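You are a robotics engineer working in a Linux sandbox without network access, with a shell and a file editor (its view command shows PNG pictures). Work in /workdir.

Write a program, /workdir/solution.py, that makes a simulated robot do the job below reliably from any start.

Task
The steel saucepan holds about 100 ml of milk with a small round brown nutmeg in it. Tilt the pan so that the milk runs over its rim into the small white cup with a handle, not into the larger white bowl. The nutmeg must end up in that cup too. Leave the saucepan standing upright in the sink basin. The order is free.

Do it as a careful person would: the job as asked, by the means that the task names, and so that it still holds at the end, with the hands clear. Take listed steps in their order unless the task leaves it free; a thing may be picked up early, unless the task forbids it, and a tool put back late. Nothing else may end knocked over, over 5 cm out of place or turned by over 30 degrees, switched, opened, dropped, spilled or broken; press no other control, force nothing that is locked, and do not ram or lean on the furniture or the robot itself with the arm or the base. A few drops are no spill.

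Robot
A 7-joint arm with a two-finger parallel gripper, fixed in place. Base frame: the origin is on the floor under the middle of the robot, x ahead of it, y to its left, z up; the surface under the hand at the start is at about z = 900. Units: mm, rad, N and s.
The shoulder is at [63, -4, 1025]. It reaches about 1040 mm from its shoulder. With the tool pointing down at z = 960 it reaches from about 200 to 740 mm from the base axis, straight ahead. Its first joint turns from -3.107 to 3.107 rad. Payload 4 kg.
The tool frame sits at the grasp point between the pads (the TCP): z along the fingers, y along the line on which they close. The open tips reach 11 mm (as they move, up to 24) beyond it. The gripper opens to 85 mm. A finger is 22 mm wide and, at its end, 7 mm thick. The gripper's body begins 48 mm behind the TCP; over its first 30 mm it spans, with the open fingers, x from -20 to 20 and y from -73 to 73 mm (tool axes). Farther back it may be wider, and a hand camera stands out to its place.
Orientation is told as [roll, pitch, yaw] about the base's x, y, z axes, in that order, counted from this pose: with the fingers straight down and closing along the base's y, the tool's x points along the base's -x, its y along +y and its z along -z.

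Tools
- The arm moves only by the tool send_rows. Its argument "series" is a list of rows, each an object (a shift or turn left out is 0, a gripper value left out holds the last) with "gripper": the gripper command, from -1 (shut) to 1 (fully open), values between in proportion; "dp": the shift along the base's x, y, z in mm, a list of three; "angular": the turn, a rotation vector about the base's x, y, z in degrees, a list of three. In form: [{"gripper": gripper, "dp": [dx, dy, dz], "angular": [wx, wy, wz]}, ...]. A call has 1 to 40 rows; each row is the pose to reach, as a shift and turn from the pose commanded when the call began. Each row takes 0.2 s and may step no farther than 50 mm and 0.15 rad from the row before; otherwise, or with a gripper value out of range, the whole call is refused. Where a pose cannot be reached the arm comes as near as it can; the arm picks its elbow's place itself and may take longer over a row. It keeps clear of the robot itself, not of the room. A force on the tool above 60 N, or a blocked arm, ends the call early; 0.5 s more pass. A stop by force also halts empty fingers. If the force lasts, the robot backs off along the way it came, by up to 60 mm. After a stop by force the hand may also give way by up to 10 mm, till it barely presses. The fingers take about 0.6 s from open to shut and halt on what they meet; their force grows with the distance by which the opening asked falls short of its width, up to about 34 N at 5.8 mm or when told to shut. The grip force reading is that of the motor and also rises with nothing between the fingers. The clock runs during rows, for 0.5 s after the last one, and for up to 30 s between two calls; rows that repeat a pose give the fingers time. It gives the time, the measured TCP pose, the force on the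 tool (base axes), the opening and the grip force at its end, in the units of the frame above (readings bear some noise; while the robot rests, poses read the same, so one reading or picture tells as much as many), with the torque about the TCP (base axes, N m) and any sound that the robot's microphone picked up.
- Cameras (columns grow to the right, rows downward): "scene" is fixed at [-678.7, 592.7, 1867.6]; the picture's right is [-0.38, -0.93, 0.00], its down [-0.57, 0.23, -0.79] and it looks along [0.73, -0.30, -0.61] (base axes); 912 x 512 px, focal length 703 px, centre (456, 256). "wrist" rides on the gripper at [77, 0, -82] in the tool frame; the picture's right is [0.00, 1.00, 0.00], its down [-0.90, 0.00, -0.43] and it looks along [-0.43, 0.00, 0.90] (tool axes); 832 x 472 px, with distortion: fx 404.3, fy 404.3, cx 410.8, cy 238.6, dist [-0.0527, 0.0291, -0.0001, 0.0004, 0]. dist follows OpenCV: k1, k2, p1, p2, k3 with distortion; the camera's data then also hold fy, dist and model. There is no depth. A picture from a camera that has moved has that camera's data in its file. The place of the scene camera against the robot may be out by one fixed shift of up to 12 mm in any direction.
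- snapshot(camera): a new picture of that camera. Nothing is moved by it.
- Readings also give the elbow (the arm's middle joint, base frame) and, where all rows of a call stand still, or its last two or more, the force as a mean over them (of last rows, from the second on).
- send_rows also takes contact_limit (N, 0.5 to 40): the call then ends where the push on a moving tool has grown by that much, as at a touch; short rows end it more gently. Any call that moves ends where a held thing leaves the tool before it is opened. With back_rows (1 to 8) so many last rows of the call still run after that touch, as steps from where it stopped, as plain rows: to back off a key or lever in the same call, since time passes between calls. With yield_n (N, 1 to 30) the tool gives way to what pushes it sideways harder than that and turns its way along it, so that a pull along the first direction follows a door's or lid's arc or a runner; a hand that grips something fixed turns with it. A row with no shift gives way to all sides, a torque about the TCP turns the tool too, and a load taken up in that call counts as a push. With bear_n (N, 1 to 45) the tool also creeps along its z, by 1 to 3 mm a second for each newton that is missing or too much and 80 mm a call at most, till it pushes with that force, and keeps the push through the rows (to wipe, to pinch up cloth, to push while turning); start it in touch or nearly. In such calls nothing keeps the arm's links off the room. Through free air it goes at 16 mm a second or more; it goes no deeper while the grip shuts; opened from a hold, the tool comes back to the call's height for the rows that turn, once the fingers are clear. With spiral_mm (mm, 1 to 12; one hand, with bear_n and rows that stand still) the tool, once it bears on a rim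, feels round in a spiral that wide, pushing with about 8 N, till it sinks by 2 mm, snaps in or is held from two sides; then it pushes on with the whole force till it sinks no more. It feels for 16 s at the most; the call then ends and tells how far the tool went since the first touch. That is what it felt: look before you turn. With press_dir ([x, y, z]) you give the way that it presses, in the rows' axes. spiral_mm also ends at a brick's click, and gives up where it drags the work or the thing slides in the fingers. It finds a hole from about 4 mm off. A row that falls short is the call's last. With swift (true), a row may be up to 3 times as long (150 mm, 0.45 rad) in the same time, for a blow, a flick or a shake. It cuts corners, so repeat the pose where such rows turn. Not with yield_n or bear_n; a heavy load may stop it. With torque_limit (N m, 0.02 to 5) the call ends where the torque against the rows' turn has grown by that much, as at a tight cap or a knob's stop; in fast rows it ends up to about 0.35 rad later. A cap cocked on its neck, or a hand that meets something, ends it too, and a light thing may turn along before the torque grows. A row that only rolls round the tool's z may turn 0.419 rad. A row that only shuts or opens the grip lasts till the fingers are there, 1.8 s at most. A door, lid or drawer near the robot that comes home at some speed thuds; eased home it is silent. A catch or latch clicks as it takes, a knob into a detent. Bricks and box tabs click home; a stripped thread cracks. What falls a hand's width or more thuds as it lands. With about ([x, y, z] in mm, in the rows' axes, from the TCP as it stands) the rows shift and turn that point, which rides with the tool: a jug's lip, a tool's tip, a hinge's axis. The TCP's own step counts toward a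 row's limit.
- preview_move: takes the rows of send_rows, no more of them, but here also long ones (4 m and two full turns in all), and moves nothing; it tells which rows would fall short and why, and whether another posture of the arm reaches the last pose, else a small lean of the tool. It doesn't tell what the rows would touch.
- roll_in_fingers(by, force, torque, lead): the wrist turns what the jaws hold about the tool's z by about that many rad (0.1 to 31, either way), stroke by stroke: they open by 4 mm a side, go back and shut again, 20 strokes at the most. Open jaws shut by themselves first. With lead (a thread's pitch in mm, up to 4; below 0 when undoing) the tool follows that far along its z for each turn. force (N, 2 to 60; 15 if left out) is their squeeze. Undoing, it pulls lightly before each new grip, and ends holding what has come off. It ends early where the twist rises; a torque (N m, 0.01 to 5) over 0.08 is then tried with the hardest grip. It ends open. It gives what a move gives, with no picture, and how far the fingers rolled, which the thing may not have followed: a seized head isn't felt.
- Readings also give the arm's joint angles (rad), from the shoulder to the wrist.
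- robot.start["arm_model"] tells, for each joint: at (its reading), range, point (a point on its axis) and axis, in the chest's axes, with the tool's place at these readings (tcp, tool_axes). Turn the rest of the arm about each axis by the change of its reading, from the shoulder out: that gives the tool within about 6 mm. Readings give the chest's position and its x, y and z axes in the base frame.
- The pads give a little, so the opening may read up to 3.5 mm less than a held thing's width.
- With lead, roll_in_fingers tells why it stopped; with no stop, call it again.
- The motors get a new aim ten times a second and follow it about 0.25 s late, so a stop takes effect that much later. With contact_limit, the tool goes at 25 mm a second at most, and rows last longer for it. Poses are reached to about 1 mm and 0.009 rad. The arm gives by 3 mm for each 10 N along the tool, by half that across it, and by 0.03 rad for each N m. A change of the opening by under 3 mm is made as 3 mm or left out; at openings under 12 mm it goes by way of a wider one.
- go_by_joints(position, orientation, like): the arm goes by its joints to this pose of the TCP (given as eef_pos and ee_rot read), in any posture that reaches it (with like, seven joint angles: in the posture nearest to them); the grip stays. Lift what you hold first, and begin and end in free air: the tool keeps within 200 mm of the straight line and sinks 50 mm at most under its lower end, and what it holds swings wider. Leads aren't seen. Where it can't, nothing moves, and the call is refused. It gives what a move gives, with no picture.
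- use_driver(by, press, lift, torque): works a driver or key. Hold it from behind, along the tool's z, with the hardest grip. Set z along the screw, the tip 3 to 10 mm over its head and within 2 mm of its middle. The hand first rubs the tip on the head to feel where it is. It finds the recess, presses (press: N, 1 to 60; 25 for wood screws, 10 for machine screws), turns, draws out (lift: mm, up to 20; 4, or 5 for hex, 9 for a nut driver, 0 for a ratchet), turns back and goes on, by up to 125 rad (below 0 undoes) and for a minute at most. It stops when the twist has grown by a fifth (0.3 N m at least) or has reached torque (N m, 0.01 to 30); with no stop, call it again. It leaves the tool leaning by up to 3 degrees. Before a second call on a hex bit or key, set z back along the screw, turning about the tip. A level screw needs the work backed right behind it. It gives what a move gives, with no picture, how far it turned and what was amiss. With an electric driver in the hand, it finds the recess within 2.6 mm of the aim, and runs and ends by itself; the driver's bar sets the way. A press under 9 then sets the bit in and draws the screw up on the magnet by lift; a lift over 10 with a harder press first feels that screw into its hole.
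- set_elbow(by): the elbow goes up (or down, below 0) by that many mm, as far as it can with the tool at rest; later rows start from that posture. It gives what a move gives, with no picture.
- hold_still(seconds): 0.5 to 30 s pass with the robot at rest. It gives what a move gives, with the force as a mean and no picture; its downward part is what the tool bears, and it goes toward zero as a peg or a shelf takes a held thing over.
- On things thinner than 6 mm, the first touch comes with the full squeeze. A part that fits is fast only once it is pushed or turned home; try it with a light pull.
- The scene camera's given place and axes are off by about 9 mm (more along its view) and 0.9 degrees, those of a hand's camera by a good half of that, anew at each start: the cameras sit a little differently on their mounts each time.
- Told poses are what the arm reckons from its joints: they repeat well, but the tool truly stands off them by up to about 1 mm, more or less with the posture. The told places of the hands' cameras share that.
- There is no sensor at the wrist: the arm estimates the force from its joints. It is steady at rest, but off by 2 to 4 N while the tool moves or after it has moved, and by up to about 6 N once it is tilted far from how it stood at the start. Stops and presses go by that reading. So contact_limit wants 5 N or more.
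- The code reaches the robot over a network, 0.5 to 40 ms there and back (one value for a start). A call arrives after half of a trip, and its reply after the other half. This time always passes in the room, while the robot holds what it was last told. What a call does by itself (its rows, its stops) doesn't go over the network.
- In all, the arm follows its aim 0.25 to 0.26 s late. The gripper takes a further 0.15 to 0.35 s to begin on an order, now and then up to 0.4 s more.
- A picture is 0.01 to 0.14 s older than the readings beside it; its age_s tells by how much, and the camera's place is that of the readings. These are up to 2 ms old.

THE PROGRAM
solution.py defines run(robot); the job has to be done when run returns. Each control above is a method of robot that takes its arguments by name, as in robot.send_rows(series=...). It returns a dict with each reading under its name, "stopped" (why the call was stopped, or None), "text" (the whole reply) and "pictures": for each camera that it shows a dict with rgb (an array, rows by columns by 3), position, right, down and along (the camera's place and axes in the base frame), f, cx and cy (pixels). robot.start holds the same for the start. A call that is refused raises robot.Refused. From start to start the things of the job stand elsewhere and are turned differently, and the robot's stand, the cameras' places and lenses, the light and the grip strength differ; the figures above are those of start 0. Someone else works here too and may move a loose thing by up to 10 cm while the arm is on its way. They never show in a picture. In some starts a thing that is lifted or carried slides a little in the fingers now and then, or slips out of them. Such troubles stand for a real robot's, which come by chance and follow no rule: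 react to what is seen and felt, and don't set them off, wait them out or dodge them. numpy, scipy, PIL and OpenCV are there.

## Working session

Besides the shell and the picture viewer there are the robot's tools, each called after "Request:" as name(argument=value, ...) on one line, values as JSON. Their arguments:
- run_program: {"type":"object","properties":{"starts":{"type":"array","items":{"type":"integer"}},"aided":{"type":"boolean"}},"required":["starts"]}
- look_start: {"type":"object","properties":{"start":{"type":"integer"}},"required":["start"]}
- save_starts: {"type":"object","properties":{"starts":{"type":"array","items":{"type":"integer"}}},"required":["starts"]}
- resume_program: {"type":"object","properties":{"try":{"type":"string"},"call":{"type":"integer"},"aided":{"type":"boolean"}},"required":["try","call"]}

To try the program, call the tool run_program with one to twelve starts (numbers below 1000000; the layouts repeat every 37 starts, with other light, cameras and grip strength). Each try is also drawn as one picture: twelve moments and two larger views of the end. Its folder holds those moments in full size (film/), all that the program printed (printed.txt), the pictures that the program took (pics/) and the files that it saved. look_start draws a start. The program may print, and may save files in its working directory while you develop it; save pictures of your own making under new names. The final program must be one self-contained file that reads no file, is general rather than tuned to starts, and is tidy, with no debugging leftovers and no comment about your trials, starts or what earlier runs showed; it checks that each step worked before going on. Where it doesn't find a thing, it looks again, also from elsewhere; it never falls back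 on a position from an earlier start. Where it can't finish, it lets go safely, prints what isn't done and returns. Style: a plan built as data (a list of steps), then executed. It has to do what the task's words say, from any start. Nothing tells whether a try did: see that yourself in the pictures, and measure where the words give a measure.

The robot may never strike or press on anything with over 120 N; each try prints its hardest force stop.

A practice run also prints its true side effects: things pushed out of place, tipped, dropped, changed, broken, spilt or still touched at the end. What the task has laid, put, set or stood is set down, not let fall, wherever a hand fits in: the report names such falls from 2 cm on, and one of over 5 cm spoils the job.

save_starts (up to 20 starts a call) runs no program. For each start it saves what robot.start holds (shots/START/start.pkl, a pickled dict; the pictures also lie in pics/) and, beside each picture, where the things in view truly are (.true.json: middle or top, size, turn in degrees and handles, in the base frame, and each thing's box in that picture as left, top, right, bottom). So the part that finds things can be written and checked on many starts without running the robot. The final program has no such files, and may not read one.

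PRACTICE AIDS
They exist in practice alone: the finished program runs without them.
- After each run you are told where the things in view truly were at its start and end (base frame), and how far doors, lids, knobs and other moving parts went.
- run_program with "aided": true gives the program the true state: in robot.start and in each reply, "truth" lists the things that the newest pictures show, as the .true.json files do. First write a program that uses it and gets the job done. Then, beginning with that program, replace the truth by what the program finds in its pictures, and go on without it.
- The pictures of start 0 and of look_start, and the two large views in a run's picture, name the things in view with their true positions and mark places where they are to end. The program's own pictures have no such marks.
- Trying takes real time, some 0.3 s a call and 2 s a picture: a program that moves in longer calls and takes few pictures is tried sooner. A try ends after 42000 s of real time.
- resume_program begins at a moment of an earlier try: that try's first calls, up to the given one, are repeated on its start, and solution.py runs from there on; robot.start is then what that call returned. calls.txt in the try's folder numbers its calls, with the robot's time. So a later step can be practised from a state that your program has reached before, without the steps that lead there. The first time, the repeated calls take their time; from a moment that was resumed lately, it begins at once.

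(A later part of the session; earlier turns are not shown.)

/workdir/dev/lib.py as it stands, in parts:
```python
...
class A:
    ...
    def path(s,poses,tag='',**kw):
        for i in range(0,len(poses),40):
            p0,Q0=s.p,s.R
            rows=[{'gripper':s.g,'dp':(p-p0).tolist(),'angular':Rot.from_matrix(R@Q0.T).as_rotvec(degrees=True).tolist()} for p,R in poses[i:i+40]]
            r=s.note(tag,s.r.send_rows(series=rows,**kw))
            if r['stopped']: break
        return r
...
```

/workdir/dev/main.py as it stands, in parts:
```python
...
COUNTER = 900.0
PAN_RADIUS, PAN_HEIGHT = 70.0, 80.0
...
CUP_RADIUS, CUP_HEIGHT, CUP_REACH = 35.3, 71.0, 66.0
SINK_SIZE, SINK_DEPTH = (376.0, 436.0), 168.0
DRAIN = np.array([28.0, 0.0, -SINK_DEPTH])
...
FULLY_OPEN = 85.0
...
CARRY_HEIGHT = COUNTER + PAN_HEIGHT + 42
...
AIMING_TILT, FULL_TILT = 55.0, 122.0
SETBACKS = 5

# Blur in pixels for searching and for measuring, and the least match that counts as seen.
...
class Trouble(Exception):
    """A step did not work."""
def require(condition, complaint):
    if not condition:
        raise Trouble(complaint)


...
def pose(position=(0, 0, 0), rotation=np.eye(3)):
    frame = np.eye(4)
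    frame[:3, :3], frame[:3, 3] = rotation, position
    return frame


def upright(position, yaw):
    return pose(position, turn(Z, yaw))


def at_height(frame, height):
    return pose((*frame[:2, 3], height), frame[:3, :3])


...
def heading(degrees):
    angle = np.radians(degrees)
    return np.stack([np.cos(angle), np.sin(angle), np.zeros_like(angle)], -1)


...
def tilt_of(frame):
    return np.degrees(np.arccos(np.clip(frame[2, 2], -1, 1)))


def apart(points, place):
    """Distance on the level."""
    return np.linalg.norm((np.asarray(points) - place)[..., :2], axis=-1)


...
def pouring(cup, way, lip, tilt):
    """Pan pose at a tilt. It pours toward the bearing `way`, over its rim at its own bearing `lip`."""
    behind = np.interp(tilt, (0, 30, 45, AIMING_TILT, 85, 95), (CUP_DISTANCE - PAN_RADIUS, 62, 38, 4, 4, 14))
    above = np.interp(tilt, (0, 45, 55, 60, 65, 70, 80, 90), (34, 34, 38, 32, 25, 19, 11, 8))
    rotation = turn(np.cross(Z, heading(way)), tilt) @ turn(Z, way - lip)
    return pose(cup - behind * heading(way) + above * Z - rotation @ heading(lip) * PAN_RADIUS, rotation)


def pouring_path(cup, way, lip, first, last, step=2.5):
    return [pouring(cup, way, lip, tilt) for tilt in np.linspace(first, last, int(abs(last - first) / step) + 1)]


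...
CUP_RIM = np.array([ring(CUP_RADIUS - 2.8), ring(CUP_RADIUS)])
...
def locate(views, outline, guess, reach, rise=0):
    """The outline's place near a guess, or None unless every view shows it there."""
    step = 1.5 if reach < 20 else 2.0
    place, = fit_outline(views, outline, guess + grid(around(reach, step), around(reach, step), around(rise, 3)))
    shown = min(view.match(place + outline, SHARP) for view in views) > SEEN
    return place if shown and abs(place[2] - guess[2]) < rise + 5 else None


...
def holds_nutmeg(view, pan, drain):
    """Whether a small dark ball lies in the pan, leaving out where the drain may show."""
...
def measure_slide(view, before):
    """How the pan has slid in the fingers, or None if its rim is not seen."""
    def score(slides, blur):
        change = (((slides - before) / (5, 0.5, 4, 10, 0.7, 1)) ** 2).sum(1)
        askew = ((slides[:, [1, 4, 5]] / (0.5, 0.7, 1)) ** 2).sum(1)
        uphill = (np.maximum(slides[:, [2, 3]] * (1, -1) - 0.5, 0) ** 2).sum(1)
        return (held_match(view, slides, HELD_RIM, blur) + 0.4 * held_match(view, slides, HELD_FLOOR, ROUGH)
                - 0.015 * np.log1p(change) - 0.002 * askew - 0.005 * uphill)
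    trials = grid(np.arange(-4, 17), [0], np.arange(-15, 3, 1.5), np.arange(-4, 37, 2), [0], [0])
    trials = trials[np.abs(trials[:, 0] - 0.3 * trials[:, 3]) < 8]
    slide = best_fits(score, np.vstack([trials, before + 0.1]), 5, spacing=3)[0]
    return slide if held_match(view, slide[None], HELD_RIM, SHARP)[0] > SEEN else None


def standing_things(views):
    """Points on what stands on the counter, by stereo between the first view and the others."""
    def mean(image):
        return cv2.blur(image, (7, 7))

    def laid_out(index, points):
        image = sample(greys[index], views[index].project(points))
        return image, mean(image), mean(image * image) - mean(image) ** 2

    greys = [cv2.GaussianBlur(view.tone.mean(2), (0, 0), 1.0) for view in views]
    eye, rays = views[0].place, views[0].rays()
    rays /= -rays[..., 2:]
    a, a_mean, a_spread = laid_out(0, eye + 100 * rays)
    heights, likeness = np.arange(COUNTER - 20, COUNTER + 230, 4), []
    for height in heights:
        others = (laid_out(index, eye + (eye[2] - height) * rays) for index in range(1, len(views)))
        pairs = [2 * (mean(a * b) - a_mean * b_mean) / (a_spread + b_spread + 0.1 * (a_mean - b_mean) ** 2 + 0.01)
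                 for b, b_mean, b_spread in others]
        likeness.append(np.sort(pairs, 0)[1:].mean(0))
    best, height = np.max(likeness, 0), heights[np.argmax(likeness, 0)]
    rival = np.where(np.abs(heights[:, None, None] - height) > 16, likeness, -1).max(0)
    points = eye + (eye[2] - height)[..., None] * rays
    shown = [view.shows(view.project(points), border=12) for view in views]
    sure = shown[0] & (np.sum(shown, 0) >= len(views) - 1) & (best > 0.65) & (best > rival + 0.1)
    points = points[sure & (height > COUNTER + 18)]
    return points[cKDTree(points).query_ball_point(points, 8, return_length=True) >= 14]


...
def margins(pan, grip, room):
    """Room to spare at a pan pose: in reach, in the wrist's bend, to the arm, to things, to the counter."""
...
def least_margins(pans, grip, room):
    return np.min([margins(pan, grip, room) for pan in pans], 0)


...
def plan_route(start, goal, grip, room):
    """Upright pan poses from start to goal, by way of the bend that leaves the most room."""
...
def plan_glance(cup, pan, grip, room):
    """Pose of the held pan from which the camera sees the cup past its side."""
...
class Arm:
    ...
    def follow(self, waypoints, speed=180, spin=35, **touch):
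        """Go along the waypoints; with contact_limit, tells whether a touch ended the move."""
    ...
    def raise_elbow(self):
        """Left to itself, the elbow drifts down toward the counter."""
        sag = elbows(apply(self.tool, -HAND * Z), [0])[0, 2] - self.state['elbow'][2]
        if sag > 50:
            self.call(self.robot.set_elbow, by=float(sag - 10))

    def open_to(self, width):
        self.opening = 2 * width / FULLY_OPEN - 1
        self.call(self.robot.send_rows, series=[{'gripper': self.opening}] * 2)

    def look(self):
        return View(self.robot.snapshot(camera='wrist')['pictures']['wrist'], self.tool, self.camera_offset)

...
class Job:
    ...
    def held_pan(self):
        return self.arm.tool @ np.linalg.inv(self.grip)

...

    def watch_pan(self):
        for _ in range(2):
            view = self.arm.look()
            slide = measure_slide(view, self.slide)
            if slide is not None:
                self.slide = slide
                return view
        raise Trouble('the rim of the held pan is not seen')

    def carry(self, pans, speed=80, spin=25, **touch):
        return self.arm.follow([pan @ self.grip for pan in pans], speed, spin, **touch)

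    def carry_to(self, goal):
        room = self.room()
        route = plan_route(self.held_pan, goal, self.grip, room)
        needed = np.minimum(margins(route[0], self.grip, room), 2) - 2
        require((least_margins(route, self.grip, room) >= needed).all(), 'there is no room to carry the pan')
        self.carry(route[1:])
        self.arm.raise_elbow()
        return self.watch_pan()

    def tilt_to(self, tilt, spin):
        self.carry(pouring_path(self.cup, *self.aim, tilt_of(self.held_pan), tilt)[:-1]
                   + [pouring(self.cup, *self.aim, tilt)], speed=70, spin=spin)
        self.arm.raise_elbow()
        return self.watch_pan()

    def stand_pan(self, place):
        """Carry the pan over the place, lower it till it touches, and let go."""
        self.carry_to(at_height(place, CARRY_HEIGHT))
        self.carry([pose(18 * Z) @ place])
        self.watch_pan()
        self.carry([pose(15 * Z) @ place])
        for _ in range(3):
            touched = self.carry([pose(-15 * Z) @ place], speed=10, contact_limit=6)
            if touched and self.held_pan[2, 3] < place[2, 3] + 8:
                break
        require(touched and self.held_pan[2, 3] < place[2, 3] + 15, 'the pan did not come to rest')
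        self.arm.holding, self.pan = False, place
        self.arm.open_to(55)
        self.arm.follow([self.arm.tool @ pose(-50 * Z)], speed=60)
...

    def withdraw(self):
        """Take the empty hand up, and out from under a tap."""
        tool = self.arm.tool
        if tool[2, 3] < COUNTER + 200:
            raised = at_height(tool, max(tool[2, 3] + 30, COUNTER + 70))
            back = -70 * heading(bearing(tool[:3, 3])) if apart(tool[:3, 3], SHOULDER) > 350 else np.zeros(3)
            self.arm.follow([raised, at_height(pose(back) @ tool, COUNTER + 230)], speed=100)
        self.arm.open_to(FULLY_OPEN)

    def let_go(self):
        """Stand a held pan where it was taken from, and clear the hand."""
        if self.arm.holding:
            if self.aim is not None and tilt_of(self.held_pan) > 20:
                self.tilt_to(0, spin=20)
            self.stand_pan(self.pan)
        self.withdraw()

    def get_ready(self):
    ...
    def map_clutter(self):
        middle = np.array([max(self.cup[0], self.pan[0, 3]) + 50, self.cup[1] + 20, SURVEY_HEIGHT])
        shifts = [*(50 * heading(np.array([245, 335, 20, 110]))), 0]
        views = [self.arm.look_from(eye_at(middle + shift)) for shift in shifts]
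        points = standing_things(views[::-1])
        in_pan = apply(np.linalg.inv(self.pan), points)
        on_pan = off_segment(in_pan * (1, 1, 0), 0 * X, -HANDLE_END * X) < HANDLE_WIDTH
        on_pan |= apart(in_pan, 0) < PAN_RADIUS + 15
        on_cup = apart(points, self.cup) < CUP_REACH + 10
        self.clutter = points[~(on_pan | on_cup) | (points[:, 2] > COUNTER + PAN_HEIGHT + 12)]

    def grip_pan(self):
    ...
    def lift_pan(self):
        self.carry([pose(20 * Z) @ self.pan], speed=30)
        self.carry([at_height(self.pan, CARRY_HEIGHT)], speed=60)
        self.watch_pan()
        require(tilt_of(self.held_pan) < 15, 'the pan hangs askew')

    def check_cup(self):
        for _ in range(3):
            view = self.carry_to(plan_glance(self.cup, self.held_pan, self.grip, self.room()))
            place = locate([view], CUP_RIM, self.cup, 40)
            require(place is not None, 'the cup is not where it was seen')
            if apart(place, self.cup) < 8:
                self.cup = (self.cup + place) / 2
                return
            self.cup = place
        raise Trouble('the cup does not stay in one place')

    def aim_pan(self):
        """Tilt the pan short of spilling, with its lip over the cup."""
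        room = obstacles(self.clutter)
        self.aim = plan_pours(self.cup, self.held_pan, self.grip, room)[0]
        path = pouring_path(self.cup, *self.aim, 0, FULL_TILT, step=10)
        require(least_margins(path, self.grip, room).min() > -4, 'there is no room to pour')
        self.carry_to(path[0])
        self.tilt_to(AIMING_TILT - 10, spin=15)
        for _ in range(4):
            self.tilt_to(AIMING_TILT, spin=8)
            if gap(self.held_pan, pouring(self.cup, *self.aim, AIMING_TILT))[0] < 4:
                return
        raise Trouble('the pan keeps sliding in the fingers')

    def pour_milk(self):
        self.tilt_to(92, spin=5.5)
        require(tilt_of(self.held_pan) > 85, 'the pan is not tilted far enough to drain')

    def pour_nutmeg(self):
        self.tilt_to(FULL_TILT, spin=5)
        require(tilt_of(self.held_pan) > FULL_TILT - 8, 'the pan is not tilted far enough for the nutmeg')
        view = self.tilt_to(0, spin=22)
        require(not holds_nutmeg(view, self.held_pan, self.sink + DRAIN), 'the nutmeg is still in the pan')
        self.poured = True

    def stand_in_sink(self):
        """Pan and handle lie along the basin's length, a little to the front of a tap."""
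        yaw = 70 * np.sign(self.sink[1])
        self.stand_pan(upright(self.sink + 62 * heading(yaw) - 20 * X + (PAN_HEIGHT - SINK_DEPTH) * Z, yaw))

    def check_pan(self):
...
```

```bash
cd /workdir/dev; python3 - <<'EOF'
s=open('main.py').read()
def rep(a,b):
    global s
    assert s.count(a)==1,(s.count(a),a)
    s=s.replace(a,b)
rep("""SETBACKS = 5
""","""MOST_SAG, MOST_PITCH = 10.0, 16.0
SETBACKS = 7
""")
rep("""    return points[cKDTree(points).query_ball_point(points, 8, return_length=True) >= 14]
""","""    for radius, fewest in ((8, 14), (20, 30)):
        points = points[cKDTree(points).query_ball_point(points, radius, return_length=True) >= fewest]
    return points
""")
rep("np.arange(-15, 3, 1.5), np.arange(-4, 37, 2)","np.arange(-21, 3, 1.5), np.arange(-4, 37, 2)")
rep("""        on_cup = apart(points, self.cup) < CUP_REACH + 10
        self.clutter = points[~(on_pan | on_cup) | (points[:, 2] > COUNTER + PAN_HEIGHT + 12)]
""","""        on_cup = apart(points, self.cup) < np.where(points[:, 2] < self.cup[2] + 20, CUP_REACH, CUP_RADIUS) + 10
        self.clutter = points[~(on_pan | on_cup)]
""")
a=s.index("    def watch_pan(self):"); b=s.index("    def withdraw(self):")
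s=s[:a]+'''    def watch_pan(self):
        for _ in range(2):
            view = self.arm.look()
            slide = measure_slide(view, self.slide)
            if slide is not None:
                self.slide = slide
                return view
        raise Trouble('the rim of the held pan is not seen')

    def check_hold(self):
        """A pan that has slid to the fingertips hangs loosely, so it has to be taken anew."""
        view = self.watch_pan()
        require(-self.slide[2] < MOST_SAG and self.slide[3] < MOST_PITCH, 'the pan has slid far in the fingers')
        return view

    def carry(self, pans, speed=80, spin=25, **touch):
        return self.arm.follow([pan @ self.grip for pan in pans], speed, spin, **touch)

    def carry_to(self, goal):
        room = self.room()
        route = plan_route(self.held_pan, goal, self.grip, room)
        needed = np.minimum(margins(route[0], self.grip, room), 2) - 2
        require((least_margins(route, self.grip, room) >= needed).all(), 'there is no room to carry the pan')
        self.carry(route[1:])
        self.arm.raise_elbow()

    def tilt_to(self, tilt, spin):
        self.carry(pouring_path(self.cup, *self.aim, tilt_of(self.held_pan), tilt)[:-1]
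                   + [pouring(self.cup, *self.aim, tilt)], speed=70, spin=spin)
        self.arm.raise_elbow()

    def lower_pan(self, place):
        """Lower the pan from over the place till it stands, and let go."""
        self.carry([pose(20 * Z) @ place])
        for _ in range(3):
            touched = self.carry([pose(-15 * Z) @ place], speed=10, contact_limit=6)
            if touched and self.held_pan[2, 3] < place[2, 3] + 8:
                break
        require(touched and self.held_pan[2, 3] < place[2, 3] + 25, 'the pan did not come to rest')
        self.arm.holding, self.pan = False, place
        self.arm.open_to(55)
        self.arm.follow([self.arm.tool @ pose(-50 * Z)], speed=60)
        self.arm.open_to(FULLY_OPEN)

    def spare_wrist(self):
        """Make up for only a part of a large pitch; the pan levels itself as it lands."""
        self.slide[3] = min(self.slide[3], MOST_PITCH / 2)

'''+s[b:]
rep("""            self.stand_pan(self.pan)
        self.withdraw()
""","""            self.spare_wrist()
            if apart(self.held_pan[:3, 3], self.pan[:3, 3]) > 20:
                self.carry_to(at_height(self.pan, CARRY_HEIGHT))
            self.lower_pan(self.pan)
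        self.withdraw()
""")
rep("""        self.carry([pose(20 * Z) @ self.pan], speed=30)
        self.carry([at_height(self.pan, CARRY_HEIGHT)], speed=60)
        self.watch_pan()
        require(tilt_of(self.held_pan) < 15, 'the pan hangs askew')
""","""        for height, speed in ((self.pan[2, 3] + 20, 30), (CARRY_HEIGHT, 60)):
            self.carry([at_height(self.pan, height)], speed)
            self.check_hold()
""")
rep("""            view = self.carry_to(plan_glance(self.cup, self.held_pan, self.grip, self.room()))
            place = locate([view], CUP_RIM, self.cup, 40)
""","""            self.carry_to(plan_glance(self.cup, self.held_pan, self.grip, self.room()))
            place = locate([self.check_hold()], CUP_RIM, self.cup, 40)
""")
rep("""        self.carry_to(path[0])
        self.tilt_to(AIMING_TILT - 10, spin=15)
        for _ in range(4):
            self.tilt_to(AIMING_TILT, spin=8)
            if gap""","""        self.carry_to(path[0])
        self.check_hold()
        self.tilt_to(AIMING_TILT - 10, spin=15)
        self.check_hold()
        for _ in range(4):
            self.tilt_to(AIMING_TILT, spin=8)
            self.check_hold()
            if gap""")
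rep("""        self.tilt_to(92, spin=5.5)
""","""        self.tilt_to(92, spin=5.5)
        self.watch_pan()
""")
rep("""        self.tilt_to(FULL_TILT, spin=5)
""","""        self.tilt_to(FULL_TILT, spin=5)
        self.watch_pan()
""")
rep("""        view = self.tilt_to(0, spin=22)
        require(not holds_nutmeg(view, self.held_pan, self.sink + DRAIN), 'the nutmeg is still in the pan')
        self.poured = True
""","""        self.tilt_to(0, spin=22)
        view = self.watch_pan()
        require(not holds_nutmeg(view, self.held_pan, self.sink + DRAIN), 'the nutmeg is still in the pan')
        self.poured = True
""")
rep("""        self.stand_pan(upright(self.sink + 62 * heading(yaw) - 20 * X + (PAN_HEIGHT - SINK_DEPTH) * Z, yaw))
""","""        place = upright(self.sink + 62 * heading(yaw) - 20 * X + (PAN_HEIGHT - SINK_DEPTH) * Z, yaw)
        self.check_hold()
        self.carry_to(at_height(place, CARRY_HEIGHT))
        self.watch_pan()
        self.spare_wrist()
        self.lower_pan(place)
""")
open('main.py','w').write(s)
EOF
cat main.py hook.py > ../solution.py
cat ../runs/011_start8/calls.txt | sed -n 36,52p | cut -c1-150
```

```text
36 52.5 s send_rows
37 52.6 s snapshot
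38 55.6 s send_rows
39 55.6 s snapshot
40 57.2 s send_rows
41 59.5 s send_rows
42 60.8 s send_rows
43 60.9 s snapshot
44 62.8 s send_rows
45 64.4 s send_rows
46 64.4 s snapshot
47 68.6 s send_rows
48 68.6 s snapshot
49 78.1 s send_rows
50 78.2 s snapshot
51 78.5 s snapshot
52 80.6 s send_rows
```

Request:
run_program(starts=[29,8,34,38,45,66,2,5], aided=true)

```text
start 29: the program ran to its end; ended at 138 s after 77 calls; force stops 0; side effects: none; picture: runs/012_start29/film.png
truly, at the start (base frame, mm): saucepan middle [300.0, 130.0, 940.0], turned 180.0 degrees; cup middle [442.0, -47.0, 935.0], turned 153.0 degrees; sink bowl inside top [440.0, 490.0, 732.0], turned -90.0 degrees; nutmeg middle [371.0, 130.0, 913.0], turned -90.0 degrees; soap dispenser pump middle [540.0, -10.0, 1058.0], slid to -0.0 (shut 0.0, open 13.0); soap dispenser middle [540.0, -20.0, 968.0], turned -90.0 degrees; bowl middle [500.0, -271.0, 949.0], turned -90.0 degrees; lid middle [600.0, 90.0, 984.0], turned -90.0 degrees; honey jar middle [600.0, 90.0, 944.0], turned -90.0 degrees; glass middle [485.0, -370.0, 964.0], turned -90.0 degrees; draining tray middle [560.0, -355.0, 917.0], turned -90.0 degrees; glass middle [615.0, -370.0, 964.0], turned -90.0 degrees; sponge middle [600.0, 200.0, 916.0]
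truly, at the end (base frame, mm): saucepan middle [418.0, 485.0, 772.0], turned -109.0 degrees; cup middle [442.0, -47.0, 935.0], turned 153.0 degrees; sink bowl inside top [440.0, 490.0, 732.0], turned -90.0 degrees; soap dispenser pump middle [540.0, -10.0, 1058.0], slid to -0.0 (shut 0.0, open 13.0); soap dispenser middle [540.0, -20.0, 968.0], turned -90.0 degrees; lid middle [600.0, 90.0, 984.0], turned -90.0 degrees; bowl middle [500.0, -271.0, 949.0], turned -90.0 degrees; honey jar middle [600.0, 90.0, 944.0], turned -90.0 degrees; sponge middle [600.0, 200.0, 916.0]; draining tray middle [560.0, -355.0, 917.0], turned -90.0 degrees; glass middle [615.0, -370.0, 964.0], turned -90.0 degrees
truly, parts that move: soap dispenser pump slides from 0 (shut) to 13 (open) mm: -0 at the start, -0 to -0 on the way, -0 at the end; tap spout turns from 0 (shut) to 60 (open) degrees: 0 at the start, 0 to 0 on the way, 0 at the end; tap lever turns from 0 (shut) to 40 (open) degrees: 0 at the start, 0 to 0 on the way, 0 at the end
Done: the milk and the nutmeg are poured, and the pan stands in the sink.

start 8: the program ran to its end; ended at 133 s after 76 calls; force stops 0; side effects: none; picture: runs/012_start8/film.png
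truly, at the start (base frame, mm): saucepan middle [400.0, 180.0, 940.0], turned 180.0 degrees; cup middle [525.0, -43.0, 935.0], turned 148.0 degrees; sink bowl inside top [540.0, 540.0, 732.0], turned -90.0 degrees; nutmeg middle [472.0, 180.0, 913.0], turned -90.0 degrees; soap dispenser pump middle [640.0, 40.0, 1058.0], slid to -0.0 (shut 0.0, open 13.0); bowl middle [600.0, -221.0, 949.0], turned -90.0 degrees; soap dispenser middle [640.0, 30.0, 968.0], turned -90.0 degrees; glass middle [585.0, -320.0, 964.0], turned -90.0 degrees; lid middle [700.0, 140.0, 984.0], turned -90.0 degrees; honey jar middle [700.0, 140.0, 944.0], turned -90.0 degrees; draining tray middle [660.0, -305.0, 917.0], turned -90.0 degrees; glass middle [585.0, -405.0, 964.0], turned -90.0 degrees
truly, at the end (base frame, mm): saucepan middle [525.0, 531.0, 772.0], turned -110.0 degrees; cup middle [525.0, -43.0, 935.0], turned 148.0 degrees; sink bowl inside top [540.0, 540.0, 732.0], turned -90.0 degrees; soap dispenser pump middle [640.0, 40.0, 1058.0], slid to -0.0 (shut 0.0, open 13.0); soap dispenser middle [640.0, 30.0, 968.0], turned -90.0 degrees; bowl middle [600.0, -221.0, 949.0], turned -90.0 degrees; lid middle [700.0, 140.0, 984.0], turned -90.0 degrees; glass middle [585.0, -320.0, 964.0], turned -90.0 degrees; honey jar middle [700.0, 140.0, 944.0], turned -90.0 degrees; draining tray middle [660.0, -305.0, 917.0], turned -90.0 degrees; glass middle [715.0, -320.0, 964.0], turned -90.0 degrees; glass middle [585.0, -405.0, 964.0], turned -90.0 degrees; sponge middle [700.0, 250.0, 916.0]; glass middle [715.0, -405.0, 964.0], turned -90.0 degrees
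truly, parts that move: soap dispenser pump slides from 0 (shut) to 13 (open) mm: -0 at the start, -0 to -0 on the way, -0 at the end; tap spout turns from 0 (shut) to 60 (open) degrees: 0 at the start, 0 to 0 on the way, 0 at the end; tap lever turns from 0 (shut) to 40 (open) degrees: 0 at the start, 0 to 0 on the way, 0 at the end
Done: the milk and the nutmeg are poured, and the pan stands in the sink.

start 34: the program ran to its end; ended at 190 s after 105 calls; force stops 0; side effects: none; picture: runs/012_start34/film.png
truly, at the start (base frame, mm): saucepan middle [300.0, 230.0, 940.0], turned 180.0 degrees; cup middle [422.0, -5.0, 935.0], turned 8.0 degrees; sink bowl inside top [440.0, 590.0, 732.0], turned -90.0 degrees; nutmeg middle [372.0, 230.0, 913.0], turned -90.0 degrees; soap dispenser pump middle [540.0, 90.0, 1058.0], slid to -0.0 (shut 0.0, open 13.0); soap dispenser middle [540.0, 80.0, 968.0], turned -90.0 degrees; bowl middle [500.0, -171.0, 949.0], turned -90.0 degrees; lid middle [600.0, 190.0, 984.0], turned -90.0 degrees; honey jar middle [600.0, 190.0, 944.0], turned -90.0 degrees; glass middle [485.0, -270.0, 964.0], turned -90.0 degrees
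truly, at the end (base frame, mm): saucepan middle [416.0, 587.0, 772.0], turned -111.0 degrees; cup middle [422.0, -5.0, 935.0], turned 8.0 degrees; sink bowl inside top [440.0, 590.0, 732.0], turned -90.0 degrees; soap dispenser pump middle [540.0, 90.0, 1058.0], slid to -0.0 (shut 0.0, open 13.0); soap dispenser middle [540.0, 80.0, 969.0], turned -90.0 degrees; bowl middle [500.0, -171.0, 949.0], turned -90.0 degrees; lid middle [600.0, 190.0, 984.0], turned -90.0 degrees; glass middle [485.0, -270.0, 964.0], turned -90.0 degrees; honey jar middle [600.0, 190.0, 944.0], turned -90.0 degrees; cutlery drawer middle [373.0, 16.0, 767.0], slid to 0.0 (shut 0.0, open 343.0); draining tray middle [560.0, -255.0, 917.0], turned -90.0 degrees; glass middle [615.0, -270.0, 964.0], turned -90.0 degrees; glass middle [485.0, -355.0, 964.0], turned -90.0 degrees; sponge middle [600.0, 300.0, 916.0]
truly, parts that move: soap dispenser pump slides from 0 (shut) to 13 (open) mm: -0 at the start, -0 to -0 on the way, -0 at the end; hob power key slides from 0 (shut) to 2 (open) mm: -0 at the start, -0 to -0 on the way, -0 at the end; cutlery drawer slides from 0 (shut) to 343 (open) mm: 0 at the start, 0 to 0 on the way, 0 at the end; tap spout turns from 0 (shut) to 60 (open) degrees: 0 at the start, 0 to 0 on the way, 0 at the end; tap lever turns from 0 (shut) to 40 (open) degrees: 0 at the start, 0 to 0 on the way, 0 at the end; second drawer slides from 0 (shut) to 343 (open) mm: 0 at the start, 0 to 0 on the way, 0 at the end; paper roll turns from 0 (shut) to 360 (open) degrees: 0 at the start, 0 to 0 on the way, 0 at the end; left sink door turns from 0 (shut) to 100 (open) degrees: 0 at the start, 0 to 0 on the way, 0 at the end
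Could not calibrate the camera: a pose was out of reach.
Could not calibrate the camera: a pose was out of reach.
Could not calibrate the camera: a pose was out of reach.
Done: the milk and the nutmeg are poured, and the pan stands in the sink.

start 38: the program ran to its end; ended at 139 s after 76 calls; force stops 0; side effects: none; picture: runs/012_start38/film.png
truly, at the start (base frame, mm): saucepan middle [300.0, 130.0, 940.0], turned -180.0 degrees; cup middle [339.0, -36.0, 935.0], turned -51.0 degrees; sink bowl inside top [440.0, 490.0, 732.0], turned -90.0 degrees; nutmeg middle [371.0, 130.0, 913.0], turned -90.0 degrees; soap dispenser pump middle [540.0, -10.0, 1058.0], slid to -0.0 (shut 0.0, open 13.0); soap dispenser middle [540.0, -20.0, 968.0], turned -90.0 degrees; lid middle [600.0, 90.0, 984.0], turned -90.0 degrees; honey jar middle [600.0, 90.0, 944.0], turned -90.0 degrees; bowl middle [500.0, -271.0, 949.0], turned -90.0 degrees; sponge middle [600.0, 200.0, 916.0]
truly, at the end (base frame, mm): saucepan middle [419.0, 483.0, 772.0], turned -110.0 degrees; cup middle [339.0, -36.0, 935.0], turned -51.0 degrees; sink bowl inside top [440.0, 490.0, 732.0], turned -90.0 degrees; soap dispenser pump middle [540.0, -10.0, 1058.0], slid to -0.0 (shut 0.0, open 13.0); soap dispenser middle [540.0, -20.0, 968.0], turned -90.0 degrees; lid middle [600.0, 90.0, 984.0], turned -90.0 degrees; bowl middle [500.0, -271.0, 949.0], turned -90.0 degrees; honey jar middle [600.0, 90.0, 944.0], turned -90.0 degrees; glass middle [485.0, -370.0, 964.0], turned -90.0 degrees; sponge middle [600.0, 200.0, 916.0]
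truly, parts that move: soap dispenser pump slides from 0 (shut) to 13 (open) mm: -0 at the start, -0 to -0 on the way, -0 at the end; tap spout turns from 0 (shut) to 60 (open) degrees: 0 at the start, 0 to 0 on the way, 0 at the end; tap lever turns from 0 (shut) to 40 (open) degrees: 0 at the start, 0 to 0 on the way, 0 at the end
Done: the milk and the nutmeg are poured, and the pan stands in the sink.

start 45: the program ran to its end; ended at 136 s after 76 calls; force stops 0; side effects: none; picture: runs/012_start45/film.png
truly, at the start (base frame, mm): saucepan middle [400.0, 180.0, 940.0], turned 180.0 degrees; cup middle [525.0, -43.0, 935.0], turned 148.0 degrees; sink bowl inside top [540.0, 540.0, 732.0], turned -90.0 degrees; nutmeg middle [472.0, 180.0, 913.0], turned -90.0 degrees; soap dispenser pump middle [640.0, 40.0, 1058.0], slid to -0.0 (shut 0.0, open 13.0); soap dispenser middle [640.0, 30.0, 968.0], turned -90.0 degrees; lid middle [700.0, 140.0, 984.0], turned -90.0 degrees; honey jar middle [700.0, 140.0, 944.0], turned -90.0 degrees; bowl middle [600.0, -221.0, 949.0], turned -90.0 degrees
truly, at the end (base frame, mm): saucepan middle [524.0, 538.0, 772.0], turned -110.0 degrees; cup middle [525.0, -43.0, 935.0], turned 148.0 degrees; sink bowl inside top [540.0, 540.0, 732.0], turned -90.0 degrees; soap dispenser pump middle [640.0, 40.0, 1058.0], slid to -0.0 (shut 0.0, open 13.0); soap dispenser middle [640.0, 30.0, 968.0], turned -90.0 degrees; bowl middle [600.0, -221.0, 949.0], turned -90.0 degrees; lid middle [700.0, 140.0, 984.0], turned -90.0 degrees; glass middle [585.0, -320.0, 964.0], turned -90.0 degrees; honey jar middle [700.0, 140.0, 944.0], turned -90.0 degrees; draining tray middle [660.0, -305.0,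 917.0], turned -90.0 degrees; glass middle [715.0, -320.0, 964.0], turned -90.0 degrees; glass middle [585.0, -405.0, 964.0], turned -90.0 degrees; sponge middle [700.0, 250.0, 916.0]; glass middle [715.0, -405.0, 964.0], turned -90.0 degrees
truly, parts that move: soap dispenser pump slides from 0 (shut) to 13 (open) mm: -0 at the start, -0 to -0 on the way, -0 at the end; tap spout turns from 0 (shut) to 60 (open) degrees: 0 at the start, 0 to 0 on the way, 0 at the end
Done: the milk and the nutmeg are poured, and the pan stands in the sink.

start 66: the program ran to its end; ended at 203 s after 116 calls; force stops 0; side effects: saucepan is still touched; picture: runs/012_start66/film.png
truly, at the start (base frame, mm): saucepan middle [300.0, 130.0, 940.0], turned -180.0 degrees; cup middle [442.0, -47.0, 935.0], turned 153.0 degrees; sink bowl inside top [440.0, 490.0, 732.0], turned -90.0 degrees; nutmeg middle [371.0, 130.0, 913.0], turned -90.0 degrees; soap dispenser pump middle [540.0, -10.0, 1058.0], slid to -0.0 (shut 0.0, open 13.0); lid middle [600.0, 90.0, 984.0], turned -90.0 degrees; soap dispenser middle [540.0, -20.0, 968.0], turned -90.0 degrees; honey jar middle [600.0, 90.0, 944.0], turned -90.0 degrees; sponge middle [600.0, 200.0, 916.0]
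truly, at the end (base frame, mm): saucepan middle [402.0, 154.0, 953.0], turned 114.0 degrees; cup middle [442.0, -47.0, 935.0], turned 153.0 degrees; sink bowl inside top [440.0, 490.0, 732.0], turned -90.0 degrees; sponge middle [600.0, 200.0, 916.0]; lid middle [600.0, 90.0, 984.0], turned -90.0 degrees; honey jar middle [600.0, 90.0, 944.0], turned -90.0 degrees; soap dispenser middle [540.0, -20.0, 968.0], turned -90.0 degrees; soap dispenser pump middle [540.0, -10.0, 1058.0], slid to -0.0 (shut 0.0, open 13.0); cutlery drawer middle [373.0, -84.0, 767.0], slid to 0.0 (shut 0.0, open 343.0); tap lever middle [675.0, 431.0, 974.0], turned to 0.0 degrees (shut 0.0, open 40.0); pink cloth middle [202.0, 529.0, 908.0], its own corners [[172.0, 710.0, 903.0], [175.0, 352.0, 903.0], [175.0, 351.0, 909.0], [174.0, 704.0, 909.0]], 60% lying open; tap spout middle [597.0, 490.0, 1174.0], turned to 0.0 degrees (shut 0.0, open 60.0)
truly, parts that move: soap dispenser pump slides from 0 (shut) to 13 (open) mm: -0 at the start, -0 to -0 on the way, -0 at the end; tap spout turns from 0 (shut) to 60 (open) degrees: 0 at the start, 0 to 0 on the way, 0 at the end; cutlery drawer slides from 0 (shut) to 343 (open) mm: 0 at the start, 0 to 0 on the way, 0 at the end; tap lever turns from 0 (shut) to 40 (open) degrees: 0 at the start, 0 to 0 on the way, 0 at the end; paper roll turns from 0 (shut) to 360 (open) degrees: 0 at the start, 0 to 0 on the way, 0 at the end
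Could not pour the nutmeg: stopped in row 32: the arm was blocked (forearm on something outside); the commanded pose is now the measured one.
Could not pour the nutmeg: a pose was out of reach.
Could not let go: a pose was out of reach.
Not done: pour the nutmeg, stand the pan in the sink, see the pan upright and empty, see the milk in the cup

start 2: the program ran to its end; ended at 135 s after 76 calls; force stops 0; side effects: none; picture: runs/012_start2/film.png
truly, at the start (base frame, mm): saucepan middle [350.0, 180.0, 940.0], turned 180.0 degrees; cup middle [316.0, 36.0, 935.0], turned 145.0 degrees; sink bowl inside top [490.0, 540.0, 732.0], turned -90.0 degrees; nutmeg middle [422.0, 180.0, 913.0], turned -90.0 degrees; pink cloth middle [252.0, 579.0, 908.0], its own corners [[222.0, 760.0, 903.0], [225.0, 402.0, 903.0], [225.0, 401.0, 909.0], [224.0, 754.0, 909.0]], 60% lying open
truly, at the end (base frame, mm): saucepan middle [469.0, 535.0, 772.0], turned -110.0 degrees; cup middle [316.0, 36.0, 935.0], turned 145.0 degrees; sink bowl inside top [490.0, 540.0, 732.0], turned -90.0 degrees; soap dispenser pump middle [590.0, 40.0, 1058.0], slid to -0.0 (shut 0.0, open 13.0); soap dispenser middle [590.0, 30.0, 968.0], turned -90.0 degrees; cutlery drawer middle [423.0, -34.0, 767.0], slid to 0.0 (shut 0.0, open 343.0); bowl middle [550.0, -221.0, 949.0], turned -90.0 degrees; lid middle [650.0, 140.0, 984.0], turned -90.0 degrees; honey jar middle [650.0, 140.0, 944.0], turned -90.0 degrees
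truly, parts that move: soap dispenser pump slides from 0 (shut) to 13 (open) mm: -0 at the start, -0 to -0 on the way, -0 at the end; cutlery drawer slides from 0 (shut) to 343 (open) mm: 0 at the start, 0 to 0 on the way, 0 at the end; tap spout turns from 0 (shut) to 60 (open) degrees: 0 at the start, 0 to 0 on the way, 0 at the end; tap lever turns from 0 (shut) to 40 (open) degrees: 0 at the start, 0 to 0 on the way, 0 at the end; second drawer slides from 0 (shut) to 343 (open) mm: 0 at the start, 0 to 0 on the way, 0 at the end; left sink door turns from 0 (shut) to 100 (open) degrees: 0 at the start, 0 to 0 on the way, 0 at the end; right sink door turns from 0 (shut) to 100 (open) degrees: 0 at the start, 0 to 0 on the way, 0 at the end
Done: the milk and the nutmeg are poured, and the pan stands in the sink.

start 5: the program ran to its end; ended at 140 s after 78 calls; force stops 0; side effects: none; picture: runs/012_start5/film.png
truly, at the start (base frame, mm): saucepan middle [350.0, 180.0, 940.0], turned -180.0 degrees; cup middle [370.0, 51.0, 935.0], turned -178.0 degrees; sink bowl inside top [490.0, 540.0, 732.0], turned -90.0 degrees; nutmeg middle [421.0, 180.0, 913.0], turned -90.0 degrees; soap dispenser pump middle [590.0, 40.0, 1058.0], slid to -0.0 (shut 0.0, open 13.0); lid middle [650.0, 140.0, 984.0], turned -90.0 degrees; soap dispenser middle [590.0, 30.0, 968.0], turned -90.0 degrees; honey jar middle [650.0, 140.0, 944.0], turned -90.0 degrees; sponge middle [650.0, 250.0, 916.0]
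truly, at the end (base frame, mm): saucepan middle [468.0, 538.0, 772.0], turned -110.0 degrees; cup middle [370.0, 51.0, 935.0], turned -178.0 degrees; sink bowl inside top [490.0, 540.0, 732.0], turned -90.0 degrees; soap dispenser pump middle [590.0, 40.0, 1058.0], slid to -0.0 (shut 0.0, open 13.0); soap dispenser middle [590.0, 30.0, 968.0], turned -90.0 degrees; lid middle [650.0, 140.0, 984.0], turned -90.0 degrees; honey jar middle [650.0, 140.0, 944.0], turned -90.0 degrees; bowl middle [550.0, -221.0, 949.0], turned -90.0 degrees; sponge middle [650.0, 250.0, 916.0]; glass middle [535.0, -320.0, 964.0], turned -90.0 degrees
truly, parts that move: soap dispenser pump slides from 0 (shut) to 13 (open) mm: -0 at the start, -0 to -0 on the way, -0 at the end; tap spout turns from 0 (shut) to 60 (open) degrees: 0 at the start, 0 to 0 on the way, 0 at the end; tap lever turns from 0 (shut) to 40 (open) degrees: 0 at the start, 0 to 0 on the way, 0 at the end
Done: the milk and the nutmeg are poured, and the pan stands in the sink.
```

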